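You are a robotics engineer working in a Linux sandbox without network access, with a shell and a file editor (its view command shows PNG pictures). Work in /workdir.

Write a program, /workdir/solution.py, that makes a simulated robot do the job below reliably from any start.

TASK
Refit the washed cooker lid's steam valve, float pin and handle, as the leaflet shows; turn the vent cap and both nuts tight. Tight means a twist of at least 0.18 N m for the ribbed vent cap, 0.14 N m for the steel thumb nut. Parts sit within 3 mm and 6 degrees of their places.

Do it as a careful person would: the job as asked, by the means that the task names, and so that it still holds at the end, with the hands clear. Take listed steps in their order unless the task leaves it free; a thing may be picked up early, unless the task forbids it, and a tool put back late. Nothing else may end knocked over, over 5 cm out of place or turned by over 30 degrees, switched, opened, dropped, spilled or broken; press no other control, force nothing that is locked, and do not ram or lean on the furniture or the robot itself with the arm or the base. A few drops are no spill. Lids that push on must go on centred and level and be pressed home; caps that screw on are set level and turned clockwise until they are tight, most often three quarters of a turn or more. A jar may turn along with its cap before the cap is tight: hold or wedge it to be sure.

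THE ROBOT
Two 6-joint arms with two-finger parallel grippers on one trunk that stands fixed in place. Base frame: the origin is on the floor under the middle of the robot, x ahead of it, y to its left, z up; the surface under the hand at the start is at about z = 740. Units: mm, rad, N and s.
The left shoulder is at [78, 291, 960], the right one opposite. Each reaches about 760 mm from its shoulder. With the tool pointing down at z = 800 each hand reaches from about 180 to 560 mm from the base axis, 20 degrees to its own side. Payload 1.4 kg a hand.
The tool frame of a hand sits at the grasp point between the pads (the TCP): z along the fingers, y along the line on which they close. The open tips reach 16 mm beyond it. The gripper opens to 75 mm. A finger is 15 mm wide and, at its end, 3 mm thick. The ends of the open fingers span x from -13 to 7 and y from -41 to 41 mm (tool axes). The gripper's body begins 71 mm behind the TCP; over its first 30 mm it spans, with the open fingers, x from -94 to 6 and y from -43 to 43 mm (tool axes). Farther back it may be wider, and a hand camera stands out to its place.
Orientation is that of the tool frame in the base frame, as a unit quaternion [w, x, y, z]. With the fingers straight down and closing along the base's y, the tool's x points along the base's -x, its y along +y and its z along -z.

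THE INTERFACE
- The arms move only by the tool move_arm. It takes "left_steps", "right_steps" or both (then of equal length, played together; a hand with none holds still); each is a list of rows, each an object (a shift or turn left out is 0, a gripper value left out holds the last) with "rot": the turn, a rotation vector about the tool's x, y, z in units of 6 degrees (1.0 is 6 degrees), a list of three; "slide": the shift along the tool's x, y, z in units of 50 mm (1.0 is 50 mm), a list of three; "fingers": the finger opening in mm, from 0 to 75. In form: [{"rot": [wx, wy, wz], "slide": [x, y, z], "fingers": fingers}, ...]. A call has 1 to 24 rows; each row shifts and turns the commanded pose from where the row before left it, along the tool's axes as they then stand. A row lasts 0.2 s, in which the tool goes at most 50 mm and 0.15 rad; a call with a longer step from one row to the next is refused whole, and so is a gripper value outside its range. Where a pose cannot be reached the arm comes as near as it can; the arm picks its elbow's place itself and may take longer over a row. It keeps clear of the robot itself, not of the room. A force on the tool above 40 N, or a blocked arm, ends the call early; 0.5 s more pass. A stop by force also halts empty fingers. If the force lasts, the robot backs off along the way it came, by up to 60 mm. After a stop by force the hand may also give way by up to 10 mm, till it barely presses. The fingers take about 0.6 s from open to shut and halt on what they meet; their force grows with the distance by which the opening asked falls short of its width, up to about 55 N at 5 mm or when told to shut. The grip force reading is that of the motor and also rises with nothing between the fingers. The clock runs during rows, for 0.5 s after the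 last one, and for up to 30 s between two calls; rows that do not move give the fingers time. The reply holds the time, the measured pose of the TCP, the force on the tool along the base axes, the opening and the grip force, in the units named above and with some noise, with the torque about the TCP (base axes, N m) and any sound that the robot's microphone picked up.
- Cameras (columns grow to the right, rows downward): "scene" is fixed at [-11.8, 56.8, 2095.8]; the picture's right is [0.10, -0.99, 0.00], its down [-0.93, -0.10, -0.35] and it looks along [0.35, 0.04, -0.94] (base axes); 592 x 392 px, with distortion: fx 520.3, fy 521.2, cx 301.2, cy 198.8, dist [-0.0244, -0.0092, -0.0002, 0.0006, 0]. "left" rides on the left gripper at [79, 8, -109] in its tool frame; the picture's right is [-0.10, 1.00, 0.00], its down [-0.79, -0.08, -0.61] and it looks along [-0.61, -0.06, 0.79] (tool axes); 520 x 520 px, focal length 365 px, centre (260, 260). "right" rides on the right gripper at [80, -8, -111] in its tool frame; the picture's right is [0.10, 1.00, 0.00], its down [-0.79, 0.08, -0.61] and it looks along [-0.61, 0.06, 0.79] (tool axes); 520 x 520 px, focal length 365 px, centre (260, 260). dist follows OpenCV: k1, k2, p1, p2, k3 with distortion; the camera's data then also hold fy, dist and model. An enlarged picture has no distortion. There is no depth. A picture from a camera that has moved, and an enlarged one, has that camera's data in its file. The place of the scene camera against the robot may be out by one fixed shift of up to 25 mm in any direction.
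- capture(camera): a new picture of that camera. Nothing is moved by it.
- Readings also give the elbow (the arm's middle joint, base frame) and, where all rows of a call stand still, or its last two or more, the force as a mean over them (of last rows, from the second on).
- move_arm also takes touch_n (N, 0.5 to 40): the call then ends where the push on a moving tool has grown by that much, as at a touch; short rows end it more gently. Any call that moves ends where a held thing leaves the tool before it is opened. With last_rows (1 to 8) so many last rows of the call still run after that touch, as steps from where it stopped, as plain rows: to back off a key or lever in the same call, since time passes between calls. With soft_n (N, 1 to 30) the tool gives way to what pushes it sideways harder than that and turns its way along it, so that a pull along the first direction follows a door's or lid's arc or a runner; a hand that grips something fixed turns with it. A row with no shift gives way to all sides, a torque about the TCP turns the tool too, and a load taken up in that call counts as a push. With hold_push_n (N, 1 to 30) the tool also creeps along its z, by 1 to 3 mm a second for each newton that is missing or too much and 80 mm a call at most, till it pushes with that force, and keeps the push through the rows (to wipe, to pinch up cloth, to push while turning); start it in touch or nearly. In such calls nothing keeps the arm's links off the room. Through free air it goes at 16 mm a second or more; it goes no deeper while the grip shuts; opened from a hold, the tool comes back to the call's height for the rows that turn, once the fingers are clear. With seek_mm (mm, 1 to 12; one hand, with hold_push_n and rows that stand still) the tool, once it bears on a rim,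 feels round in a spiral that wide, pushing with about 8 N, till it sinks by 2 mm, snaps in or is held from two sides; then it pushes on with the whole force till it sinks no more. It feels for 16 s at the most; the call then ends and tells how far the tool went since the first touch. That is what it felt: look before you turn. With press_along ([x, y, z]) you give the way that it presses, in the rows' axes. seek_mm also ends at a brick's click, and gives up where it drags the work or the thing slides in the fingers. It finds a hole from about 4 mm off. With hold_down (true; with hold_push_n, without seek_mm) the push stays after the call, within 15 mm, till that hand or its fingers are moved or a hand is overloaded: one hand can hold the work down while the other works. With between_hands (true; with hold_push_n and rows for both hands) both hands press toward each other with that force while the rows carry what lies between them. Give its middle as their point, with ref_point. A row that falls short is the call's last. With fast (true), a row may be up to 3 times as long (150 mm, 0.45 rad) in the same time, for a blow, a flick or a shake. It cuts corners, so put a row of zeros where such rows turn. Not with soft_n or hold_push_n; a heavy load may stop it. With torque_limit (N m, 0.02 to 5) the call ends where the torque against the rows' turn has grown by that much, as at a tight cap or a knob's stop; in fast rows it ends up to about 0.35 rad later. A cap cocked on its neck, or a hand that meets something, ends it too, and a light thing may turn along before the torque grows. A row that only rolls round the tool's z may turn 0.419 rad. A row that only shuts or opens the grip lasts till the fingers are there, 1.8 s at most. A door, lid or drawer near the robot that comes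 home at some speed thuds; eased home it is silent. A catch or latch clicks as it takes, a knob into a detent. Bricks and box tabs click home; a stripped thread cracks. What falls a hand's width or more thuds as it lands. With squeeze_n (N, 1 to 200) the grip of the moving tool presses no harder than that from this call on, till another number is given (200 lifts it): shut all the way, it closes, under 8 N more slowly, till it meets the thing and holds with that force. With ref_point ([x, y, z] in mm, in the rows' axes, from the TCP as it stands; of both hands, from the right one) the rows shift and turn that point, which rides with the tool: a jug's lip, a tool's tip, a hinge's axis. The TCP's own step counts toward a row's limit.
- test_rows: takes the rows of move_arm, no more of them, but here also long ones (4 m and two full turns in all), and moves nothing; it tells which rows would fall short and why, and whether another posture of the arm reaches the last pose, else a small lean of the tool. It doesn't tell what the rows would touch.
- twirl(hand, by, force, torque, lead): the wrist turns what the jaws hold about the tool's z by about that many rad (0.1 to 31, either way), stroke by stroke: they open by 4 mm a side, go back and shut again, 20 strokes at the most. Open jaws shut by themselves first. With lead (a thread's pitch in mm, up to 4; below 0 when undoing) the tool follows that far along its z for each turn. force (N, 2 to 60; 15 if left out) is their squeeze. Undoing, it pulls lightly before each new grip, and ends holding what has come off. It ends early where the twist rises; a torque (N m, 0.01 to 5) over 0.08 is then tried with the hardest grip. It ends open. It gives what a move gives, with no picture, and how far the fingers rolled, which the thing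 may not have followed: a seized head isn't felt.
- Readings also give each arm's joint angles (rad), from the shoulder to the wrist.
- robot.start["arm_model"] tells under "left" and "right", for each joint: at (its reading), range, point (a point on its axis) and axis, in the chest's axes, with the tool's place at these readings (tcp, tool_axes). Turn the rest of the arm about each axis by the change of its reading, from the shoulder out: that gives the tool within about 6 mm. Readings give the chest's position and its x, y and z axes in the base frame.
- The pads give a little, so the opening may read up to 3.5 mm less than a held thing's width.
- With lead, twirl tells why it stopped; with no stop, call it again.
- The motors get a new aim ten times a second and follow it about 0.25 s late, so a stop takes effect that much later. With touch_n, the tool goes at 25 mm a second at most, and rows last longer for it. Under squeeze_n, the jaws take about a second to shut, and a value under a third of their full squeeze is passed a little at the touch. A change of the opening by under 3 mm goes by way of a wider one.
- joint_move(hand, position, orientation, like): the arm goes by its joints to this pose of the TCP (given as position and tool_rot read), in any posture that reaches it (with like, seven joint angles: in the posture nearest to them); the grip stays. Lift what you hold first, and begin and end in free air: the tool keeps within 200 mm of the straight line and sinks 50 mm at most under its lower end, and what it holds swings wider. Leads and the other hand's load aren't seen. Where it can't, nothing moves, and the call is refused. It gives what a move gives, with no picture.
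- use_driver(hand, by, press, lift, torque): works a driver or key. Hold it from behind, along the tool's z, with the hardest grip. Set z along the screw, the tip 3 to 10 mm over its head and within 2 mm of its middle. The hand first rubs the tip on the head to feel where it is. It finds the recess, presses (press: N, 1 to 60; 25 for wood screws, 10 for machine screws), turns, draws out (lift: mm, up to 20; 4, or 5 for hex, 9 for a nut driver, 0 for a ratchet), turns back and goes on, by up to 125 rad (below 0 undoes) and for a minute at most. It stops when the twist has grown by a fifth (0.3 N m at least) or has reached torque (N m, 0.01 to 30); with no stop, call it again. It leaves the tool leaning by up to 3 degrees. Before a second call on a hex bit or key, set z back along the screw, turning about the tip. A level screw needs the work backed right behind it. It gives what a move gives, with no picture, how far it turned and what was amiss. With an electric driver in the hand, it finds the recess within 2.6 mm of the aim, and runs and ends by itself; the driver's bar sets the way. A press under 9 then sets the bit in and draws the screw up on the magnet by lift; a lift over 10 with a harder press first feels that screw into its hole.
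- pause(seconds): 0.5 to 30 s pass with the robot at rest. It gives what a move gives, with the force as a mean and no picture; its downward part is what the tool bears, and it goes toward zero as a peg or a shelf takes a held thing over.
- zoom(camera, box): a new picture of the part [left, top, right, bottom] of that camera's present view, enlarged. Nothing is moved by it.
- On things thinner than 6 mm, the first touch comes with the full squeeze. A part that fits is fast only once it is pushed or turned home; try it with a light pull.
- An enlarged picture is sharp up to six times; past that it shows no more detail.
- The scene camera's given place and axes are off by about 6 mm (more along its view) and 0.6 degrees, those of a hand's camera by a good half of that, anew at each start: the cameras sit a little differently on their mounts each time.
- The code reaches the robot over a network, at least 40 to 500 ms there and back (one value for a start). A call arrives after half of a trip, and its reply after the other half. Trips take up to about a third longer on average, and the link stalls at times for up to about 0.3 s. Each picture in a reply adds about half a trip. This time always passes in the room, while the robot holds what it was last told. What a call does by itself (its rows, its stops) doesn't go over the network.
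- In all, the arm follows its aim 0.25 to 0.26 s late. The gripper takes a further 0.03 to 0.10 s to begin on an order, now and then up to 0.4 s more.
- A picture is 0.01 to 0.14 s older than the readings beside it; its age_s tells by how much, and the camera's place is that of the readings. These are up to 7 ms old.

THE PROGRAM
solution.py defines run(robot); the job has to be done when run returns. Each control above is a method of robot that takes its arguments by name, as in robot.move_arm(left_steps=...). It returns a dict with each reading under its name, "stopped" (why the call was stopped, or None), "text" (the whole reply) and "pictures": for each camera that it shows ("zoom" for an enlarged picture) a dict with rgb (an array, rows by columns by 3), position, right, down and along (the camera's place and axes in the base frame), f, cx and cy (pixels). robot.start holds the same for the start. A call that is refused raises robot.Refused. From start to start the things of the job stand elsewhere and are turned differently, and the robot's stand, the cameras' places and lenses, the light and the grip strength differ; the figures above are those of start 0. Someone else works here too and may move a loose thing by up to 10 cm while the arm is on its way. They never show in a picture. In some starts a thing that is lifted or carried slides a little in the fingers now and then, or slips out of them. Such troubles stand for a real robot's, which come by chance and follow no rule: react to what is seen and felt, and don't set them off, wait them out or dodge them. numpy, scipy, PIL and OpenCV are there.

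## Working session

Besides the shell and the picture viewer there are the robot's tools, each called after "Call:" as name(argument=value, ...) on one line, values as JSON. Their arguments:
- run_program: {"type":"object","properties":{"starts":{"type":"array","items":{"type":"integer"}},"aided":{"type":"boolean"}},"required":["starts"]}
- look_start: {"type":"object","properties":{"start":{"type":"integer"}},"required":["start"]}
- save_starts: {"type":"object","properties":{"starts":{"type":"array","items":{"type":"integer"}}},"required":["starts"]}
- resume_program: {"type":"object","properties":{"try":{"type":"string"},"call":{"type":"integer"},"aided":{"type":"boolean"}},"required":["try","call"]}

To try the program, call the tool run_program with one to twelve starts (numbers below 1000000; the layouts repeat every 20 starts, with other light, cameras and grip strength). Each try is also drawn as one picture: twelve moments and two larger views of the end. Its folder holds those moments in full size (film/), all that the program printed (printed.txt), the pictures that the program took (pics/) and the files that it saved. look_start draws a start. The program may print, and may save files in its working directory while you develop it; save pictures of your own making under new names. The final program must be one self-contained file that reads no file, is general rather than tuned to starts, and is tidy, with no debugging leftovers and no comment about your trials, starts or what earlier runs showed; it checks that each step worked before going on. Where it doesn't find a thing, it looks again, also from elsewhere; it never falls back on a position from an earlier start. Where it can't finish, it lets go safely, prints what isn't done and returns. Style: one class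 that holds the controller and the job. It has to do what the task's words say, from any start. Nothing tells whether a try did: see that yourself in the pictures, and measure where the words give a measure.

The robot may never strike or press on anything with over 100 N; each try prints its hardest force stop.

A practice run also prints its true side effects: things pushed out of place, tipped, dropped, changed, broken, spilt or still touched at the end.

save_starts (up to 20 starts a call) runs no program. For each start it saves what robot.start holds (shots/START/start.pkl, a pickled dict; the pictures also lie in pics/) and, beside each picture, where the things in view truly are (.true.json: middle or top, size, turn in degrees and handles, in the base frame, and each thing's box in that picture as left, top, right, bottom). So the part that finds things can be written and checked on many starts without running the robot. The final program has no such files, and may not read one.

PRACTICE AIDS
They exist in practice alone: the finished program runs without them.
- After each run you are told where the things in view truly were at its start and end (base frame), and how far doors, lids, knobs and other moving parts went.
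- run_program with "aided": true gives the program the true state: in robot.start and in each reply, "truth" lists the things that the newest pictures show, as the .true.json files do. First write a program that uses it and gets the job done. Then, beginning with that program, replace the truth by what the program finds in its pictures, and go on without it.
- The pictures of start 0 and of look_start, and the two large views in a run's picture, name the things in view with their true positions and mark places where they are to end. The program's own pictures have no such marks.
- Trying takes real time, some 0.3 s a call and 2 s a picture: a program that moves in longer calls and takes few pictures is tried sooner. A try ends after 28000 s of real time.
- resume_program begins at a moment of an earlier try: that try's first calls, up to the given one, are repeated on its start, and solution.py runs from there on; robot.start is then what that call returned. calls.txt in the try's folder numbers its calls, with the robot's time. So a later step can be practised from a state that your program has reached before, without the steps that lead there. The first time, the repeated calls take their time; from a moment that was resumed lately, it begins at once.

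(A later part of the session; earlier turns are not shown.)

View /tmp/a.png

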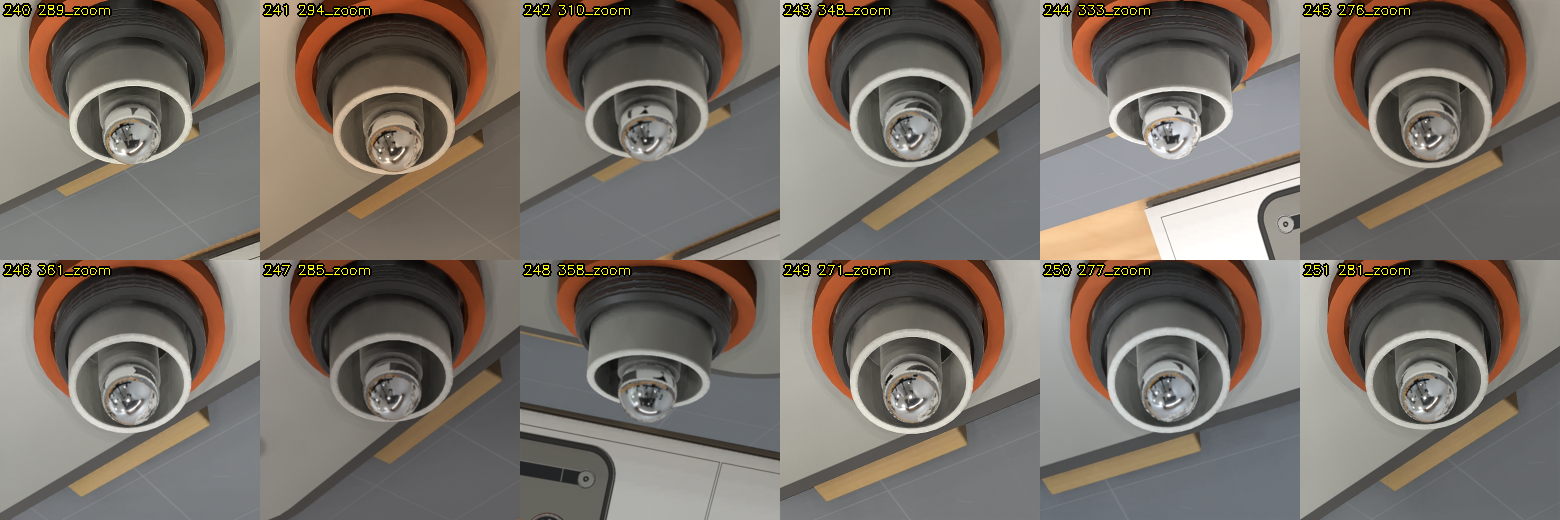

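Call:
run_program(starts=[231,252,253,254,255,256,257,258,259,260,261,262])

```text
start 231: the program ran to its end; ended at 1560 s after 899 calls; force stops 0; side effects: none; picture: runs/043_start231/film.png
truly, at the start (base frame, mm): orange sealing ring middle [297.0, 216.0, 744.0], turned -27.0 degrees; steam valve body middle [522.0, 175.0, 766.0], turned 143.0 degrees; red float pin middle [361.0, 83.0, 751.0], turned -56.0 degrees; bow handle middle [356.0, -219.0, 750.0], turned -104.0 degrees; ribbed vent cap middle [468.0, 277.0, 771.0], turned -50.0 degrees; steel thumb nut middle [539.0, -329.0, 747.0], turned -150.0 degrees; steel thumb nut middle [350.0, -22.0, 747.0], turned 23.0 degrees; spare cooker lid middle [515.0, -33.0, 776.0], turned -90.0 degrees; grey work board middle [560.0, 97.0, 755.0], turned -90.0 degrees
truly, at the end (base frame, mm): orange sealing ring middle [556.0, 2.0, 782.0], turned -118.0 degrees; red float pin middle [555.0, -88.0, 790.0], turned -72.0 degrees; bow handle middle [476.0, -32.0, 798.0], turned -91.0 degrees; ribbed vent cap middle [556.0, 2.0, 805.0], turned -82.0 degrees; steel thumb nut middle [474.0, -104.0, 792.0], turned -147.0 degrees; steel thumb nut middle [476.0, 40.0, 792.0], turned -8.0 degrees
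The vent cap stands firm against 0.61 N m
The left nut stands firm against 0.35 N m
The right nut stands firm against 0.31 N m
Done: the sealing ring, 0.8 mm and 0.1 degrees off
Done: the valve body, 0.7 mm and 0.1 degrees off
Done: the valve ball, 0.4 mm and 0.0 degrees off
Done: the vent cap, 0.7 mm and 0.3 degrees off
Done: the float pin, 1.5 mm and 1.0 degrees off
Done: the handle, 0.7 mm and 0.3 degrees off
Done: the left nut, 0.2 mm and 0.5 degrees off
Done: the right nut, 0.3 mm and 1.1 degrees off

start 252: the program ran to its end; ended at 1310 s after 811 calls; force stops 0; side effects: none; picture: runs/043_start252/film.png
truly, at the start (base frame, mm): orange sealing ring middle [427.0, 528.0, 753.0], turned 128.0 degrees; steam valve body middle [357.0, 196.0, 754.0], turned -40.0 degrees; steel valve ball middle [501.0, 291.0, 760.0], turned -8.0 degrees; red float pin middle [596.0, 239.0, 763.0], turned -140.0 degrees; bow handle middle [555.0, -213.0, 769.0], turned -74.0 degrees; ribbed vent cap middle [602.0, 325.0, 771.0], turned 119.0 degrees; steel thumb nut middle [365.0, 91.0, 747.0], turned 55.0 degrees; steel thumb nut middle [348.0, -11.0, 747.0], turned -108.0 degrees; spare cooker lid middle [515.0, 17.0, 776.0], turned -90.0 degrees; grey work board middle [560.0, 147.0, 755.0], turned -90.0 degrees
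truly, at the end (base frame, mm): orange sealing ring middle [556.0, 51.0, 782.0], turned 18.0 degrees; red float pin middle [554.0, -39.0, 790.0], turned -178.0 degrees; bow handle middle [475.0, 19.0, 798.0], turned 89.0 degrees; ribbed vent cap middle [556.0, 51.0, 805.0], turned 74.0 degrees; steel thumb nut middle [476.0, 90.0, 792.0], turned 38.0 degrees; steel thumb nut middle [474.0, -54.0, 792.0], turned -156.0 degrees; power strip switch middle [395.0, -748.0, 781.0], turned to 12.0 degrees (shut -12.0, open 12.0)
truly, parts that move: power strip switch turns from -12 (shut) to 12 (open) degrees: 12 at the start, 12 to 12 on the way, 12 at the end
The vent cap stands firm against 0.89 N m
The left nut stands firm against 0.32 N m
The right nut stands firm against 0.32 N m
Done: the sealing ring, 0.3 mm and 0.2 degrees off
Done: the valve body, 0.9 mm and 0.1 degrees off
Done: the valve ball, 0.4 mm and 0.0 degrees off
Done: the vent cap, 0.4 mm and 0.2 degrees off
Done: the float pin, 0.5 mm and 0.7 degrees off
Done: the handle, 0.2 mm and 0.7 degrees off
Done: the left nut, 0.3 mm and 0.4 degrees off
Done: the right nut, 0.4 mm and 0.2 degrees off

start 253: the program ran to its end; ended at 1344 s after 852 calls; force stops 0; side effects: none; picture: runs/043_start253/film.png
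truly, at the start (base frame, mm): orange sealing ring middle [498.0, 405.0, 756.0], turned 35.0 degrees; steam valve body middle [393.0, 402.0, 759.0], turned -75.0 degrees; steel valve ball middle [550.0, 168.0, 760.0], turned -87.0 degrees; red float pin middle [574.0, 110.0, 763.0], turned -91.0 degrees; bow handle middle [461.0, -189.0, 772.0], turned -166.0 degrees; ribbed vent cap middle [364.0, 223.0, 759.0], turned -110.0 degrees; steel thumb nut middle [511.0, -347.0, 747.0], turned 104.0 degrees; steel thumb nut middle [508.0, -301.0, 747.0], turned -131.0 degrees; spare cooker lid middle [515.0, -33.0, 776.0], turned -90.0 degrees; grey work board middle [560.0, 97.0, 755.0], turned -90.0 degrees
truly, at the end (base frame, mm): orange sealing ring middle [556.0, 1.0, 782.0], turned -13.0 degrees; red float pin middle [554.0, -90.0, 790.0], turned -122.0 degrees; bow handle middle [475.0, -32.0, 798.0], turned -91.0 degrees; ribbed vent cap middle [556.0, 1.0, 805.0], turned -171.0 degrees; steel thumb nut middle [474.0, -104.0, 792.0], turned 104.0 degrees; steel thumb nut middle [476.0, 40.0, 792.0], turned 171.0 degrees
The vent cap stands firm against 0.77 N m
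The left nut stands firm against 0.30 N m
The right nut stands firm against 0.30 N m
Done: the sealing ring, 0.7 mm and 0.4 degrees off
Done: the valve body, 0.7 mm and 0.3 degrees off
Done: the valve ball, 0.1 mm and 0.0 degrees off
Done: the vent cap, 0.3 mm and 0.5 degrees off
Done: the float pin, 0.2 mm and 0.6 degrees off
Done: the handle, 0.2 mm and 0.6 degrees off
Done: the left nut, 0.5 mm and 0.8 degrees off
Done: the right nut, 0.0 mm and 0.4 degrees off

start 254: the program ran to its end; ended at 1542 s after 889 calls; force stops 0; side effects: none; picture: runs/043_start254/film.png
truly, at the start (base frame, mm): orange sealing ring middle [306.0, -130.0, 744.0], turned 20.0 degrees; steam valve body middle [578.0, 197.0, 766.0], turned 39.0 degrees; steel valve ball middle [374.0, 359.0, 748.0], turned 66.0 degrees; red float pin middle [475.0, 100.0, 763.0], turned -24.0 degrees; bow handle middle [510.0, -248.0, 772.0], turned 0.0 degrees; ribbed vent cap middle [602.0, 117.0, 771.0], turned 107.0 degrees; steel thumb nut middle [568.0, -291.0, 759.0], turned 54.0 degrees; steel thumb nut middle [567.0, -343.0, 750.0], turned 26.0 degrees; spare cooker lid middle [515.0, -83.0, 776.0], turned -90.0 degrees; grey work board middle [560.0, 47.0, 755.0], turned -90.0 degrees
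truly, at the end (base frame, mm): orange sealing ring middle [555.0, -48.0, 782.0], turned -12.0 degrees; red float pin middle [554.0, -139.0, 790.0], turned -54.0 degrees; bow handle middle [475.0, -82.0, 798.0], turned 89.0 degrees; ribbed vent cap middle [556.0, -49.0, 805.0], turned 74.0 degrees; steel thumb nut middle [476.0, -10.0, 792.0], turned 50.0 degrees; steel thumb nut middle [474.0, -154.0, 792.0], turned -28.0 degrees
The vent cap stands firm against 0.87 N m
The left nut stands firm against 0.58 N m
The right nut stands firm against 0.30 N m
Done: the sealing ring, 0.3 mm and 0.0 degrees off
Done: the valve body, 0.4 mm and 0.1 degrees off
Done: the valve ball, 0.6 mm and 0.0 degrees off
Done: the vent cap, 0.2 mm and 0.4 degrees off
Done: the float pin, 0.5 mm and 1.2 degrees off
Done: the handle, 0.2 mm and 0.3 degrees off
Done: the left nut, 0.4 mm and 0.5 degrees off
Done: the right nut, 0.3 mm and 0.5 degrees off

start 255: the program ran to its end; ended at 1410 s after 873 calls; force stops 0; side effects: none; picture: runs/043_start255/film.png
truly, at the start (base frame, mm): orange sealing ring middle [506.0, 143.0, 756.0], turned -81.0 degrees; steam valve body middle [583.0, 279.0, 766.0], turned -25.0 degrees; steel valve ball middle [388.0, 223.0, 748.0], turned 32.0 degrees; red float pin middle [396.0, 356.0, 748.0], turned 86.0 degrees; bow handle middle [373.0, -136.0, 760.0], turned -105.0 degrees; ribbed vent cap middle [502.0, 474.0, 771.0], turned -95.0 degrees; steel thumb nut middle [373.0, 19.0, 747.0], turned -1.0 degrees; steel thumb nut middle [555.0, -263.0, 759.0], turned 82.0 degrees; spare cooker lid middle [515.0, -33.0, 776.0], turned -90.0 degrees; grey work board middle [560.0, 97.0, 755.0], turned -90.0 degrees
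truly, at the end (base frame, mm): orange sealing ring middle [556.0, 1.0, 782.0], turned -98.0 degrees; red float pin middle [554.0, -89.0, 790.0], turned 34.0 degrees; bow handle middle [475.0, -32.0, 798.0], turned -91.0 degrees; ribbed vent cap middle [556.0, 1.0, 805.0], turned -156.0 degrees; steel thumb nut middle [476.0, 40.0, 792.0], turned -43.0 degrees; steel thumb nut middle [474.0, -104.0, 792.0], turned 59.0 degrees; power strip switch middle [395.0, -798.0, 781.0], turned to 12.0 degrees (shut -12.0, open 12.0)
truly, parts that move: power strip switch turns from -12 (shut) to 12 (open) degrees: 12 at the start, 12 to 12 on the way, 12 at the end
The vent cap stands firm against 0.79 N m
The left nut stands firm against 0.29 N m
The right nut stands firm against 0.48 N m
Done: the sealing ring, 0.7 mm and 0.2 degrees off
Done: the valve body, 0.5 mm and 0.1 degrees off
Done: the valve ball, 0.8 mm and 0.0 degrees off
Done: the vent cap, 0.5 mm and 0.1 degrees off
Done: the float pin, 0.6 mm and 1.0 degrees off
Done: the handle, 0.5 mm and 0.4 degrees off
Done: the left nut, 0.2 mm and 0.5 degrees off
Done: the right nut, 0.5 mm and 1.1 degrees off

start 256: the program ran to its end; ended at 1637 s after 979 calls; force stops 0; side effects: none; picture: runs/043_start256/film.png
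truly, at the start (base frame, mm): orange sealing ring middle [463.0, 114.0, 756.0], turned -115.0 degrees; steam valve body middle [397.0, 326.0, 754.0], turned 173.0 degrees; steel valve ball middle [527.0, 238.0, 760.0], turned 74.0 degrees; red float pin middle [549.0, 299.0, 763.0], turned -169.0 degrees; bow handle middle [432.0, -155.0, 760.0], turned -84.0 degrees; ribbed vent cap middle [405.0, 232.0, 759.0], turned 105.0 degrees; steel thumb nut middle [676.0, -148.0, 759.0], turned -164.0 degrees; steel thumb nut middle [438.0, -4.0, 750.0], turned -84.0 degrees; spare cooker lid middle [565.0, -83.0, 776.0], turned -90.0 degrees; grey work board middle [610.0, 47.0, 755.0], turned -90.0 degrees
truly, at the end (base frame, mm): orange sealing ring middle [605.0, -48.0, 782.0], turned -85.0 degrees; red float pin middle [604.0, -139.0, 790.0], turned 114.0 degrees; bow handle middle [525.0, -81.0, 798.0], turned -91.0 degrees; ribbed vent cap middle [606.0, -49.0, 805.0], turned 121.0 degrees; steel thumb nut middle [701.0, -59.0, 759.0], turned -162.0 degrees; steel thumb nut middle [527.0, -10.0, 792.0], turned 96.0 degrees
The vent cap stands firm against 0.67 N m
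Setback: the float pin sits badly in the fingers
The left nut stands firm against 0.34 N m
Setback: the right nut is not where it was
Setback: the right nut lies where no hand can take it
Setback: the right nut lies where no hand can take it
Setback: the right nut lies where no hand can take it
Setback: the right nut lies where no hand can take it
Setback: the right nut lies where no hand can take it
Setback: the right nut lies where no hand can take it
Setback: the right nut lies where no hand can take it
Setback: the right nut lies where no hand can take it
Setback: the right nut lies where no hand can take it
Setback: the right nut lies where no hand can take it
Setback: the right nut lies where no hand can take it
Setback: the right nut lies where no hand can take it
Setback: the right nut lies where no hand can take it
Setback: the right nut lies where no hand can take it
Setback: the right nut lies where no hand can take it
Setback: the right nut lies where no hand can take it
Setback: the right nut lies where no hand can take it
Setback: the right nut lies where no hand can take it
Setback: the right nut lies where no hand can take it
Setback: the right nut lies where no hand can take it
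Setback: the right nut lies where no hand can take it
Setback: the right nut lies where no hand can take it
Setback: the right nut is not where it was
Done: the sealing ring, 0.6 mm and 0.1 degrees off
Done: the valve body, 0.5 mm and 0.3 degrees off
Done: the valve ball, 0.1 mm and 0.0 degrees off
Done: the vent cap, 0.3 mm and 0.7 degrees off
Done: the float pin, 0.5 mm and 0.9 degrees off
Done: the handle, 0.1 mm and 0.4 degrees off
Done: the left nut, 0.4 mm and 0.6 degrees off
Not done: the right nut

start 257: the program ran to its end; ended at 1502 s after 856 calls; force stops 0; side effects: none; picture: runs/043_start257/film.png
truly, at the start (base frame, mm): orange sealing ring middle [422.0, 150.0, 756.0], turned -104.0 degrees; steam valve body middle [495.0, 146.0, 766.0], turned 106.0 degrees; steel valve ball middle [433.0, 329.0, 760.0], turned -34.0 degrees; red float pin middle [379.0, 278.0, 751.0], turned 155.0 degrees; bow handle middle [348.0, -267.0, 760.0], turned -97.0 degrees; ribbed vent cap middle [597.0, 232.0, 771.0], turned -13.0 degrees; steel thumb nut middle [577.0, -331.0, 759.0], turned 4.0 degrees; steel thumb nut middle [557.0, -248.0, 759.0], turned 112.0 degrees; spare cooker lid middle [515.0, -83.0, 776.0], turned -90.0 degrees; grey work board middle [560.0, 47.0, 755.0], turned -90.0 degrees
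truly, at the end (base frame, mm): orange sealing ring middle [555.0, -48.0, 782.0], turned -136.0 degrees; red float pin middle [553.0, -139.0, 790.0], turned 169.0 degrees; bow handle middle [476.0, -82.0, 798.0], turned -91.0 degrees; ribbed vent cap middle [556.0, -49.0, 805.0], turned -47.0 degrees; steel thumb nut middle [474.0, -154.0, 792.0], turned -5.0 degrees; steel thumb nut middle [476.0, -10.0, 792.0], turned 107.0 degrees
The vent cap stands firm against 1.00 N m
The left nut stands firm against 0.43 N m
The right nut stands firm against 0.42 N m
Done: the sealing ring, 0.4 mm and 0.0 degrees off
Done: the valve body, 0.4 mm and 0.0 degrees off
Done: the valve ball, 0.3 mm and 0.0 degrees off
Done: the vent cap, 0.3 mm and 0.5 degrees off
Done: the float pin, 0.6 mm and 0.7 degrees off
Done: the handle, 0.9 mm and 0.2 degrees off
Done: the left nut, 0.5 mm and 0.3 degrees off
Done: the right nut, 0.5 mm and 1.5 degrees off

start 258: the program ran to its end; ended at 1561 s after 854 calls; force stops 0; side effects: none; picture: runs/043_start258/film.png
truly, at the start (base frame, mm): orange sealing ring middle [284.0, 160.0, 744.0], turned 176.0 degrees; steam valve body middle [537.0, 256.0, 766.0], turned -46.0 degrees; steel valve ball middle [395.0, 520.0, 748.0], turned -27.0 degrees; red float pin middle [611.0, 302.0, 763.0], turned 37.0 degrees; bow handle middle [372.0, -213.0, 767.0], turned -119.0 degrees; ribbed vent cap middle [484.0, 556.0, 771.0], turned 119.0 degrees; steel thumb nut middle [345.0, -33.0, 747.0], turned -51.0 degrees; steel thumb nut middle [547.0, -174.0, 759.0], turned -80.0 degrees; spare cooker lid middle [515.0, 67.0, 776.0], turned -90.0 degrees; grey work board middle [560.0, 197.0, 755.0], turned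 -90.0 degrees
truly, at the end (base frame, mm): orange sealing ring middle [556.0, 101.0, 782.0], turned -127.0 degrees; red float pin middle [554.0, 11.0, 790.0], turned 17.0 degrees; bow handle middle [475.0, 68.0, 798.0], turned -91.0 degrees; ribbed vent cap middle [556.0, 101.0, 805.0], turned 47.0 degrees; steel thumb nut middle [476.0, 140.0, 792.0], turned -64.0 degrees; steel thumb nut middle [474.0, -4.0, 792.0], turned -82.0 degrees; power strip switch middle [395.0, -698.0, 781.0], turned to 12.0 degrees (shut -12.0, open 12.0); grey work board middle [560.0, 197.0, 755.0], turned -90.0 degrees
truly, parts that move: power strip switch turns from -12 (shut) to 12 (open) degrees: 12 at the start, 12 to 12 on the way, 12 at the end
The vent cap stands firm against 0.65 N m
The left nut stands firm against 0.35 N m
The right nut stands firm against 0.32 N m
Done: the sealing ring, 0.5 mm and 0.3 degrees off
Done: the valve body, 0.5 mm and 0.3 degrees off
Done: the valve ball, 0.8 mm and 0.0 degrees off
Done: the vent cap, 0.3 mm and 0.5 degrees off
Done: the float pin, 0.3 mm and 0.8 degrees off
Done: the handle, 0.7 mm and 0.1 degrees off
Done: the left nut, 0.4 mm and 0.4 degrees off
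Done: the right nut, 0.2 mm and 0.8 degrees off

start 259: the program ran to its end; ended at 1588 s after 991 calls; force stops 0; side effects: none; picture: runs/043_start259/film.png
truly, at the start (base frame, mm): orange sealing ring middle [348.0, 38.0, 744.0], turned 104.0 degrees; steam valve body middle [468.0, 412.0, 766.0], turned -174.0 degrees; steel valve ball middle [550.0, 392.0, 760.0], turned -25.0 degrees; red float pin middle [571.0, 182.0, 763.0], turned -71.0 degrees; bow handle middle [487.0, 77.0, 772.0], turned -162.0 degrees; ribbed vent cap middle [597.0, 282.0, 771.0], turned 169.0 degrees; steel thumb nut middle [355.0, -227.0, 747.0], turned 82.0 degrees; steel thumb nut middle [499.0, -367.0, 747.0], turned -70.0 degrees; spare cooker lid middle [515.0, -83.0, 776.0], turned -90.0 degrees; grey work board middle [560.0, 47.0, 755.0], turned -90.0 degrees
truly, at the end (base frame, mm): orange sealing ring middle [555.0, -49.0, 782.0], turned 74.0 degrees; red float pin middle [553.0, -139.0, 790.0], turned -101.0 degrees; bow handle middle [476.0, -83.0, 798.0], turned -91.0 degrees; ribbed vent cap middle [556.0, -49.0, 805.0], turned 133.0 degrees; steel thumb nut middle [476.0, -10.0, 792.0], turned 85.0 degrees; steel thumb nut middle [474.0, -154.0, 792.0], turned 75.0 degrees
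Setback: the vent cap is not where it was
The vent cap stands firm against 0.87 N m
The left nut stands firm against 0.31 N m
The right nut stands firm against 0.27 N m
Done: the sealing ring, 0.9 mm and 0.1 degrees off
Done: the valve body, 0.4 mm and 0.1 degrees off
Done: the valve ball, 0.5 mm and 0.0 degrees off
Done: the vent cap, 0.4 mm and 0.4 degrees off
Done: the float pin, 0.5 mm and 0.9 degrees off
Done: the handle, 0.6 mm and 0.5 degrees off
Done: the left nut, 0.6 mm and 0.5 degrees off
Done: the right nut, 0.2 mm and 0.5 degrees off

start 260: the program ran to its end; ended at 1472 s after 985 calls; force stops 0; side effects: none; picture: runs/043_start260/film.png
truly, at the start (base frame, mm): orange sealing ring middle [334.0, 97.0, 744.0], turned -85.0 degrees; steam valve body middle [637.0, 426.0, 766.0], turned -74.0 degrees; steel valve ball middle [426.0, 461.0, 748.0], turned 12.0 degrees; red float pin middle [405.0, 407.0, 748.0], turned 89.0 degrees; bow handle middle [472.0, -286.0, 760.0], turned -148.0 degrees; ribbed vent cap middle [676.0, 314.0, 771.0], turned -179.0 degrees; steel thumb nut middle [534.0, -176.0, 759.0], turned -73.0 degrees; steel thumb nut middle [397.0, 31.0, 747.0], turned 97.0 degrees; spare cooker lid middle [565.0, 17.0, 776.0], turned -90.0 degrees; grey work board middle [610.0, 147.0, 755.0], turned -90.0 degrees
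truly, at the end (base frame, mm): orange sealing ring middle [606.0, 51.0, 782.0], turned -41.0 degrees; red float pin middle [604.0, -39.0, 790.0], turned 169.0 degrees; bow handle middle [525.0, 18.0, 798.0], turned -91.0 degrees; ribbed vent cap middle [606.0, 51.0, 805.0], turned 134.0 degrees; steel thumb nut middle [524.0, -54.0, 792.0], turned -86.0 degrees; steel thumb nut middle [526.0, 90.0, 792.0], turned 81.0 degrees; rice cooker plug middle [278.0, -748.0, 778.0], turned -90.0 degrees
truly, parts that move: power strip switch turns from -12 (shut) to 12 (open) degrees: 12 at the start, 12 to 12 on the way, 12 at the end
The vent cap stands firm against 0.94 N m
Setback: the left hand falls short of its goal
The left nut stands firm against 0.37 N m
The right nut stands firm against 0.30 N m
Done: the sealing ring, 0.4 mm and 0.1 degrees off
Done: the valve body, 0.5 mm and 0.0 degrees off
Done: the valve ball, 0.2 mm and 0.0 degrees off
Done: the vent cap, 0.4 mm and 0.3 degrees off
Done: the float pin, 0.3 mm and 0.3 degrees off
Done: the handle, 0.8 mm and 0.3 degrees off
Done: the left nut, 0.4 mm and 0.2 degrees off
Done: the right nut, 0.2 mm and 0.8 degrees off

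start 261: the program ran to its end; ended at 1419 s after 888 calls; force stops 0; side effects: none; picture: runs/043_start261/film.png
truly, at the start (base frame, mm): orange sealing ring middle [598.0, 134.0, 756.0], turned -119.0 degrees; steam valve body middle [354.0, 288.0, 754.0], turned 135.0 degrees; steel valve ball middle [357.0, 378.0, 748.0], turned 177.0 degrees; red float pin middle [392.0, 236.0, 751.0], turned 0.0 degrees; bow handle middle [510.0, -198.0, 772.0], turned 0.0 degrees; ribbed vent cap middle [614.0, 318.0, 771.0], turned -139.0 degrees; steel thumb nut middle [388.0, -223.0, 747.0], turned -8.0 degrees; steel thumb nut middle [589.0, -255.0, 759.0], turned -141.0 degrees; spare cooker lid middle [515.0, -33.0, 776.0], turned -90.0 degrees; grey work board middle [560.0, 97.0, 755.0], turned -90.0 degrees
truly, at the end (base frame, mm): orange sealing ring middle [555.0, 1.0, 782.0], turned -135.0 degrees; red float pin middle [554.0, -89.0, 790.0], turned 32.0 degrees; bow handle middle [475.0, -32.0, 798.0], turned 89.0 degrees; ribbed vent cap middle [556.0, 1.0, 805.0], turned 173.0 degrees; steel thumb nut middle [476.0, 40.0, 792.0], turned -11.0 degrees; steel thumb nut middle [474.0, -104.0, 792.0], turned -154.0 degrees
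The vent cap stands firm against 0.88 N m
Setback: the left hand falls short of its goal
The left nut stands firm against 0.29 N m
The right nut stands firm against 0.29 N m
Done: the sealing ring, 0.6 mm and 0.1 degrees off
Done: the valve body, 0.0 mm and 0.1 degrees off
Done: the valve ball, 0.5 mm and 0.0 degrees off
Done: the vent cap, 0.2 mm and 0.3 degrees off
Done: the float pin, 0.5 mm and 0.3 degrees off
Done: the handle, 0.7 mm and 0.4 degrees off
Done: the left nut, 0.2 mm and 0.4 degrees off
Done: the right nut, 0.3 mm and 0.9 degrees off

start 262: the program ran to its end; ended at 1401 s after 888 calls; force stops 0; side effects: none; picture: runs/043_start262/film.png
truly, at the start (base frame, mm): orange sealing ring middle [280.0, -19.0, 744.0], turned 29.0 degrees; steam valve body middle [603.0, 105.0, 766.0], turned 92.0 degrees; steel valve ball middle [595.0, 294.0, 760.0], turned 46.0 degrees; red float pin middle [435.0, 359.0, 763.0], turned 87.0 degrees; bow handle middle [386.0, -328.0, 760.0], turned -93.0 degrees; ribbed vent cap middle [529.0, 85.0, 771.0], turned -45.0 degrees; steel thumb nut middle [500.0, -288.0, 759.0], turned 69.0 degrees; steel thumb nut middle [596.0, -380.0, 759.0], turned -29.0 degrees; spare cooker lid middle [515.0, -133.0, 776.0], turned -90.0 degrees; grey work board middle [560.0, -3.0, 755.0], turned -90.0 degrees
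truly, at the end (base frame, mm): orange sealing ring middle [555.0, -99.0, 782.0], turned -17.0 degrees; red float pin middle [554.0, -189.0, 790.0], turned -17.0 degrees; bow handle middle [475.0, -132.0, 798.0], turned 89.0 degrees; ribbed vent cap middle [556.0, -99.0, 805.0], turned -89.0 degrees; steel thumb nut middle [476.0, -60.0, 792.0], turned 63.0 degrees; steel thumb nut middle [474.0, -204.0, 792.0], turned -29.0 degrees; spare cooker lid middle [515.0, -133.0, 776.0], turned -91.0 degrees
The vent cap stands firm against 0.76 N m
The left nut stands firm against 0.40 N m
The right nut stands firm against 0.53 N m
Done: the sealing ring, 0.8 mm and 0.1 degrees off
Done: the valve body, 0.3 mm and 0.1 degrees off
Done: the valve ball, 0.6 mm and 0.0 degrees off
Done: the vent cap, 0.3 mm and 0.6 degrees off
Done: the float pin, 0.2 mm and 1.1 degrees off
Done: the handle, 0.6 mm and 0.1 degrees off
Done: the left nut, 0.5 mm and 0.6 degrees off
Done: the right nut, 1.4 mm and 0.3 degrees off
```

```bash
cd /workdir && cmp solution.py dev/clean_042.py && wc -l solution.py src/* && cat runs/043_start256/printed.txt | head -100 && ls runs/043_start256 runs/043_start256/pics | tail -40
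```

```text
  1592 solution.py
   120 src/10_head.py
    54 src/15_things.py
   121 src/17_parts.py
   230 src/20_arm.py
   242 src/30_see.py
   167 src/40_room.py
   159 src/45_search.py
   114 src/50_plan.py
   396 src/60_hand.py
     4 src/90_tail.py
  3199 total
The vent cap stands firm against 0.67 N m
Setback: the float pin sits badly in the fingers
The left nut stands firm against 0.34 N m
Setback: the right nut is not where it was
Setback: the right nut lies where no hand can take it
Setback: the right nut lies where no hand can take it
Setback: the right nut lies where no hand can take it
Setback: the right nut lies where no hand can take it
Setback: the right nut lies where no hand can take it
Setback: the right nut lies where no hand can take it
Setback: the right nut lies where no hand can take it
Setback: the right nut lies where no hand can take it
Setback: the right nut lies where no hand can take it
Setback: the right nut lies where no hand can take it
Setback: the right nut lies where no hand can take it
Setback: the right nut lies where no hand can take it
Setback: the right nut lies where no hand can take it
Setback: the right nut lies where no hand can take it
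Setback: the right nut lies where no hand can take it
Setback: the right nut lies where no hand can take it
Setback: the right nut lies where no hand can take it
Setback: the right nut lies where no hand can take it
Setback: the right nut lies where no hand can take it
Setback: the right nut lies where no hand can take it
Setback: the right nut lies where no hand can take it
Setback: the right nut lies where no hand can take it
Setback: the right nut is not where it was
Done: the sealing ring, 0.6 mm and 0.1 degrees off
Done: the valve body, 0.5 mm and 0.3 degrees off
Done: the valve ball, 0.1 mm and 0.0 degrees off
Done: the vent cap, 0.3 mm and 0.7 degrees off
Done: the float pin, 0.5 mm and 0.9 degrees off
Done: the handle, 0.1 mm and 0.4 degrees off
Done: the left nut, 0.4 mm and 0.6 degrees off
Not done: the right nut
949_zoom.json
949_zoom.png
953_right.json
953_right.png
954_zoom.json
954_zoom.png
958_right.json
958_right.png
959_zoom.json
959_zoom.png
960_zoom.json
960_zoom.png
964_right.json
964_right.png
965_zoom.json
965_zoom.png
969_right.json
969_right.png
970_zoom.json
970_zoom.png
974_right.json
974_right.png
975_zoom.json
975_zoom.png
979_right.json
979_right.png
980_zoom.json
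980_zoom.png
984_right.json
984_right.png
985_zoom.json
985_zoom.png
990_right.json
990_right.png
991_zoom.json
991_zoom.png
995_right.json
995_right.png
996_zoom.json
996_zoom.png
```

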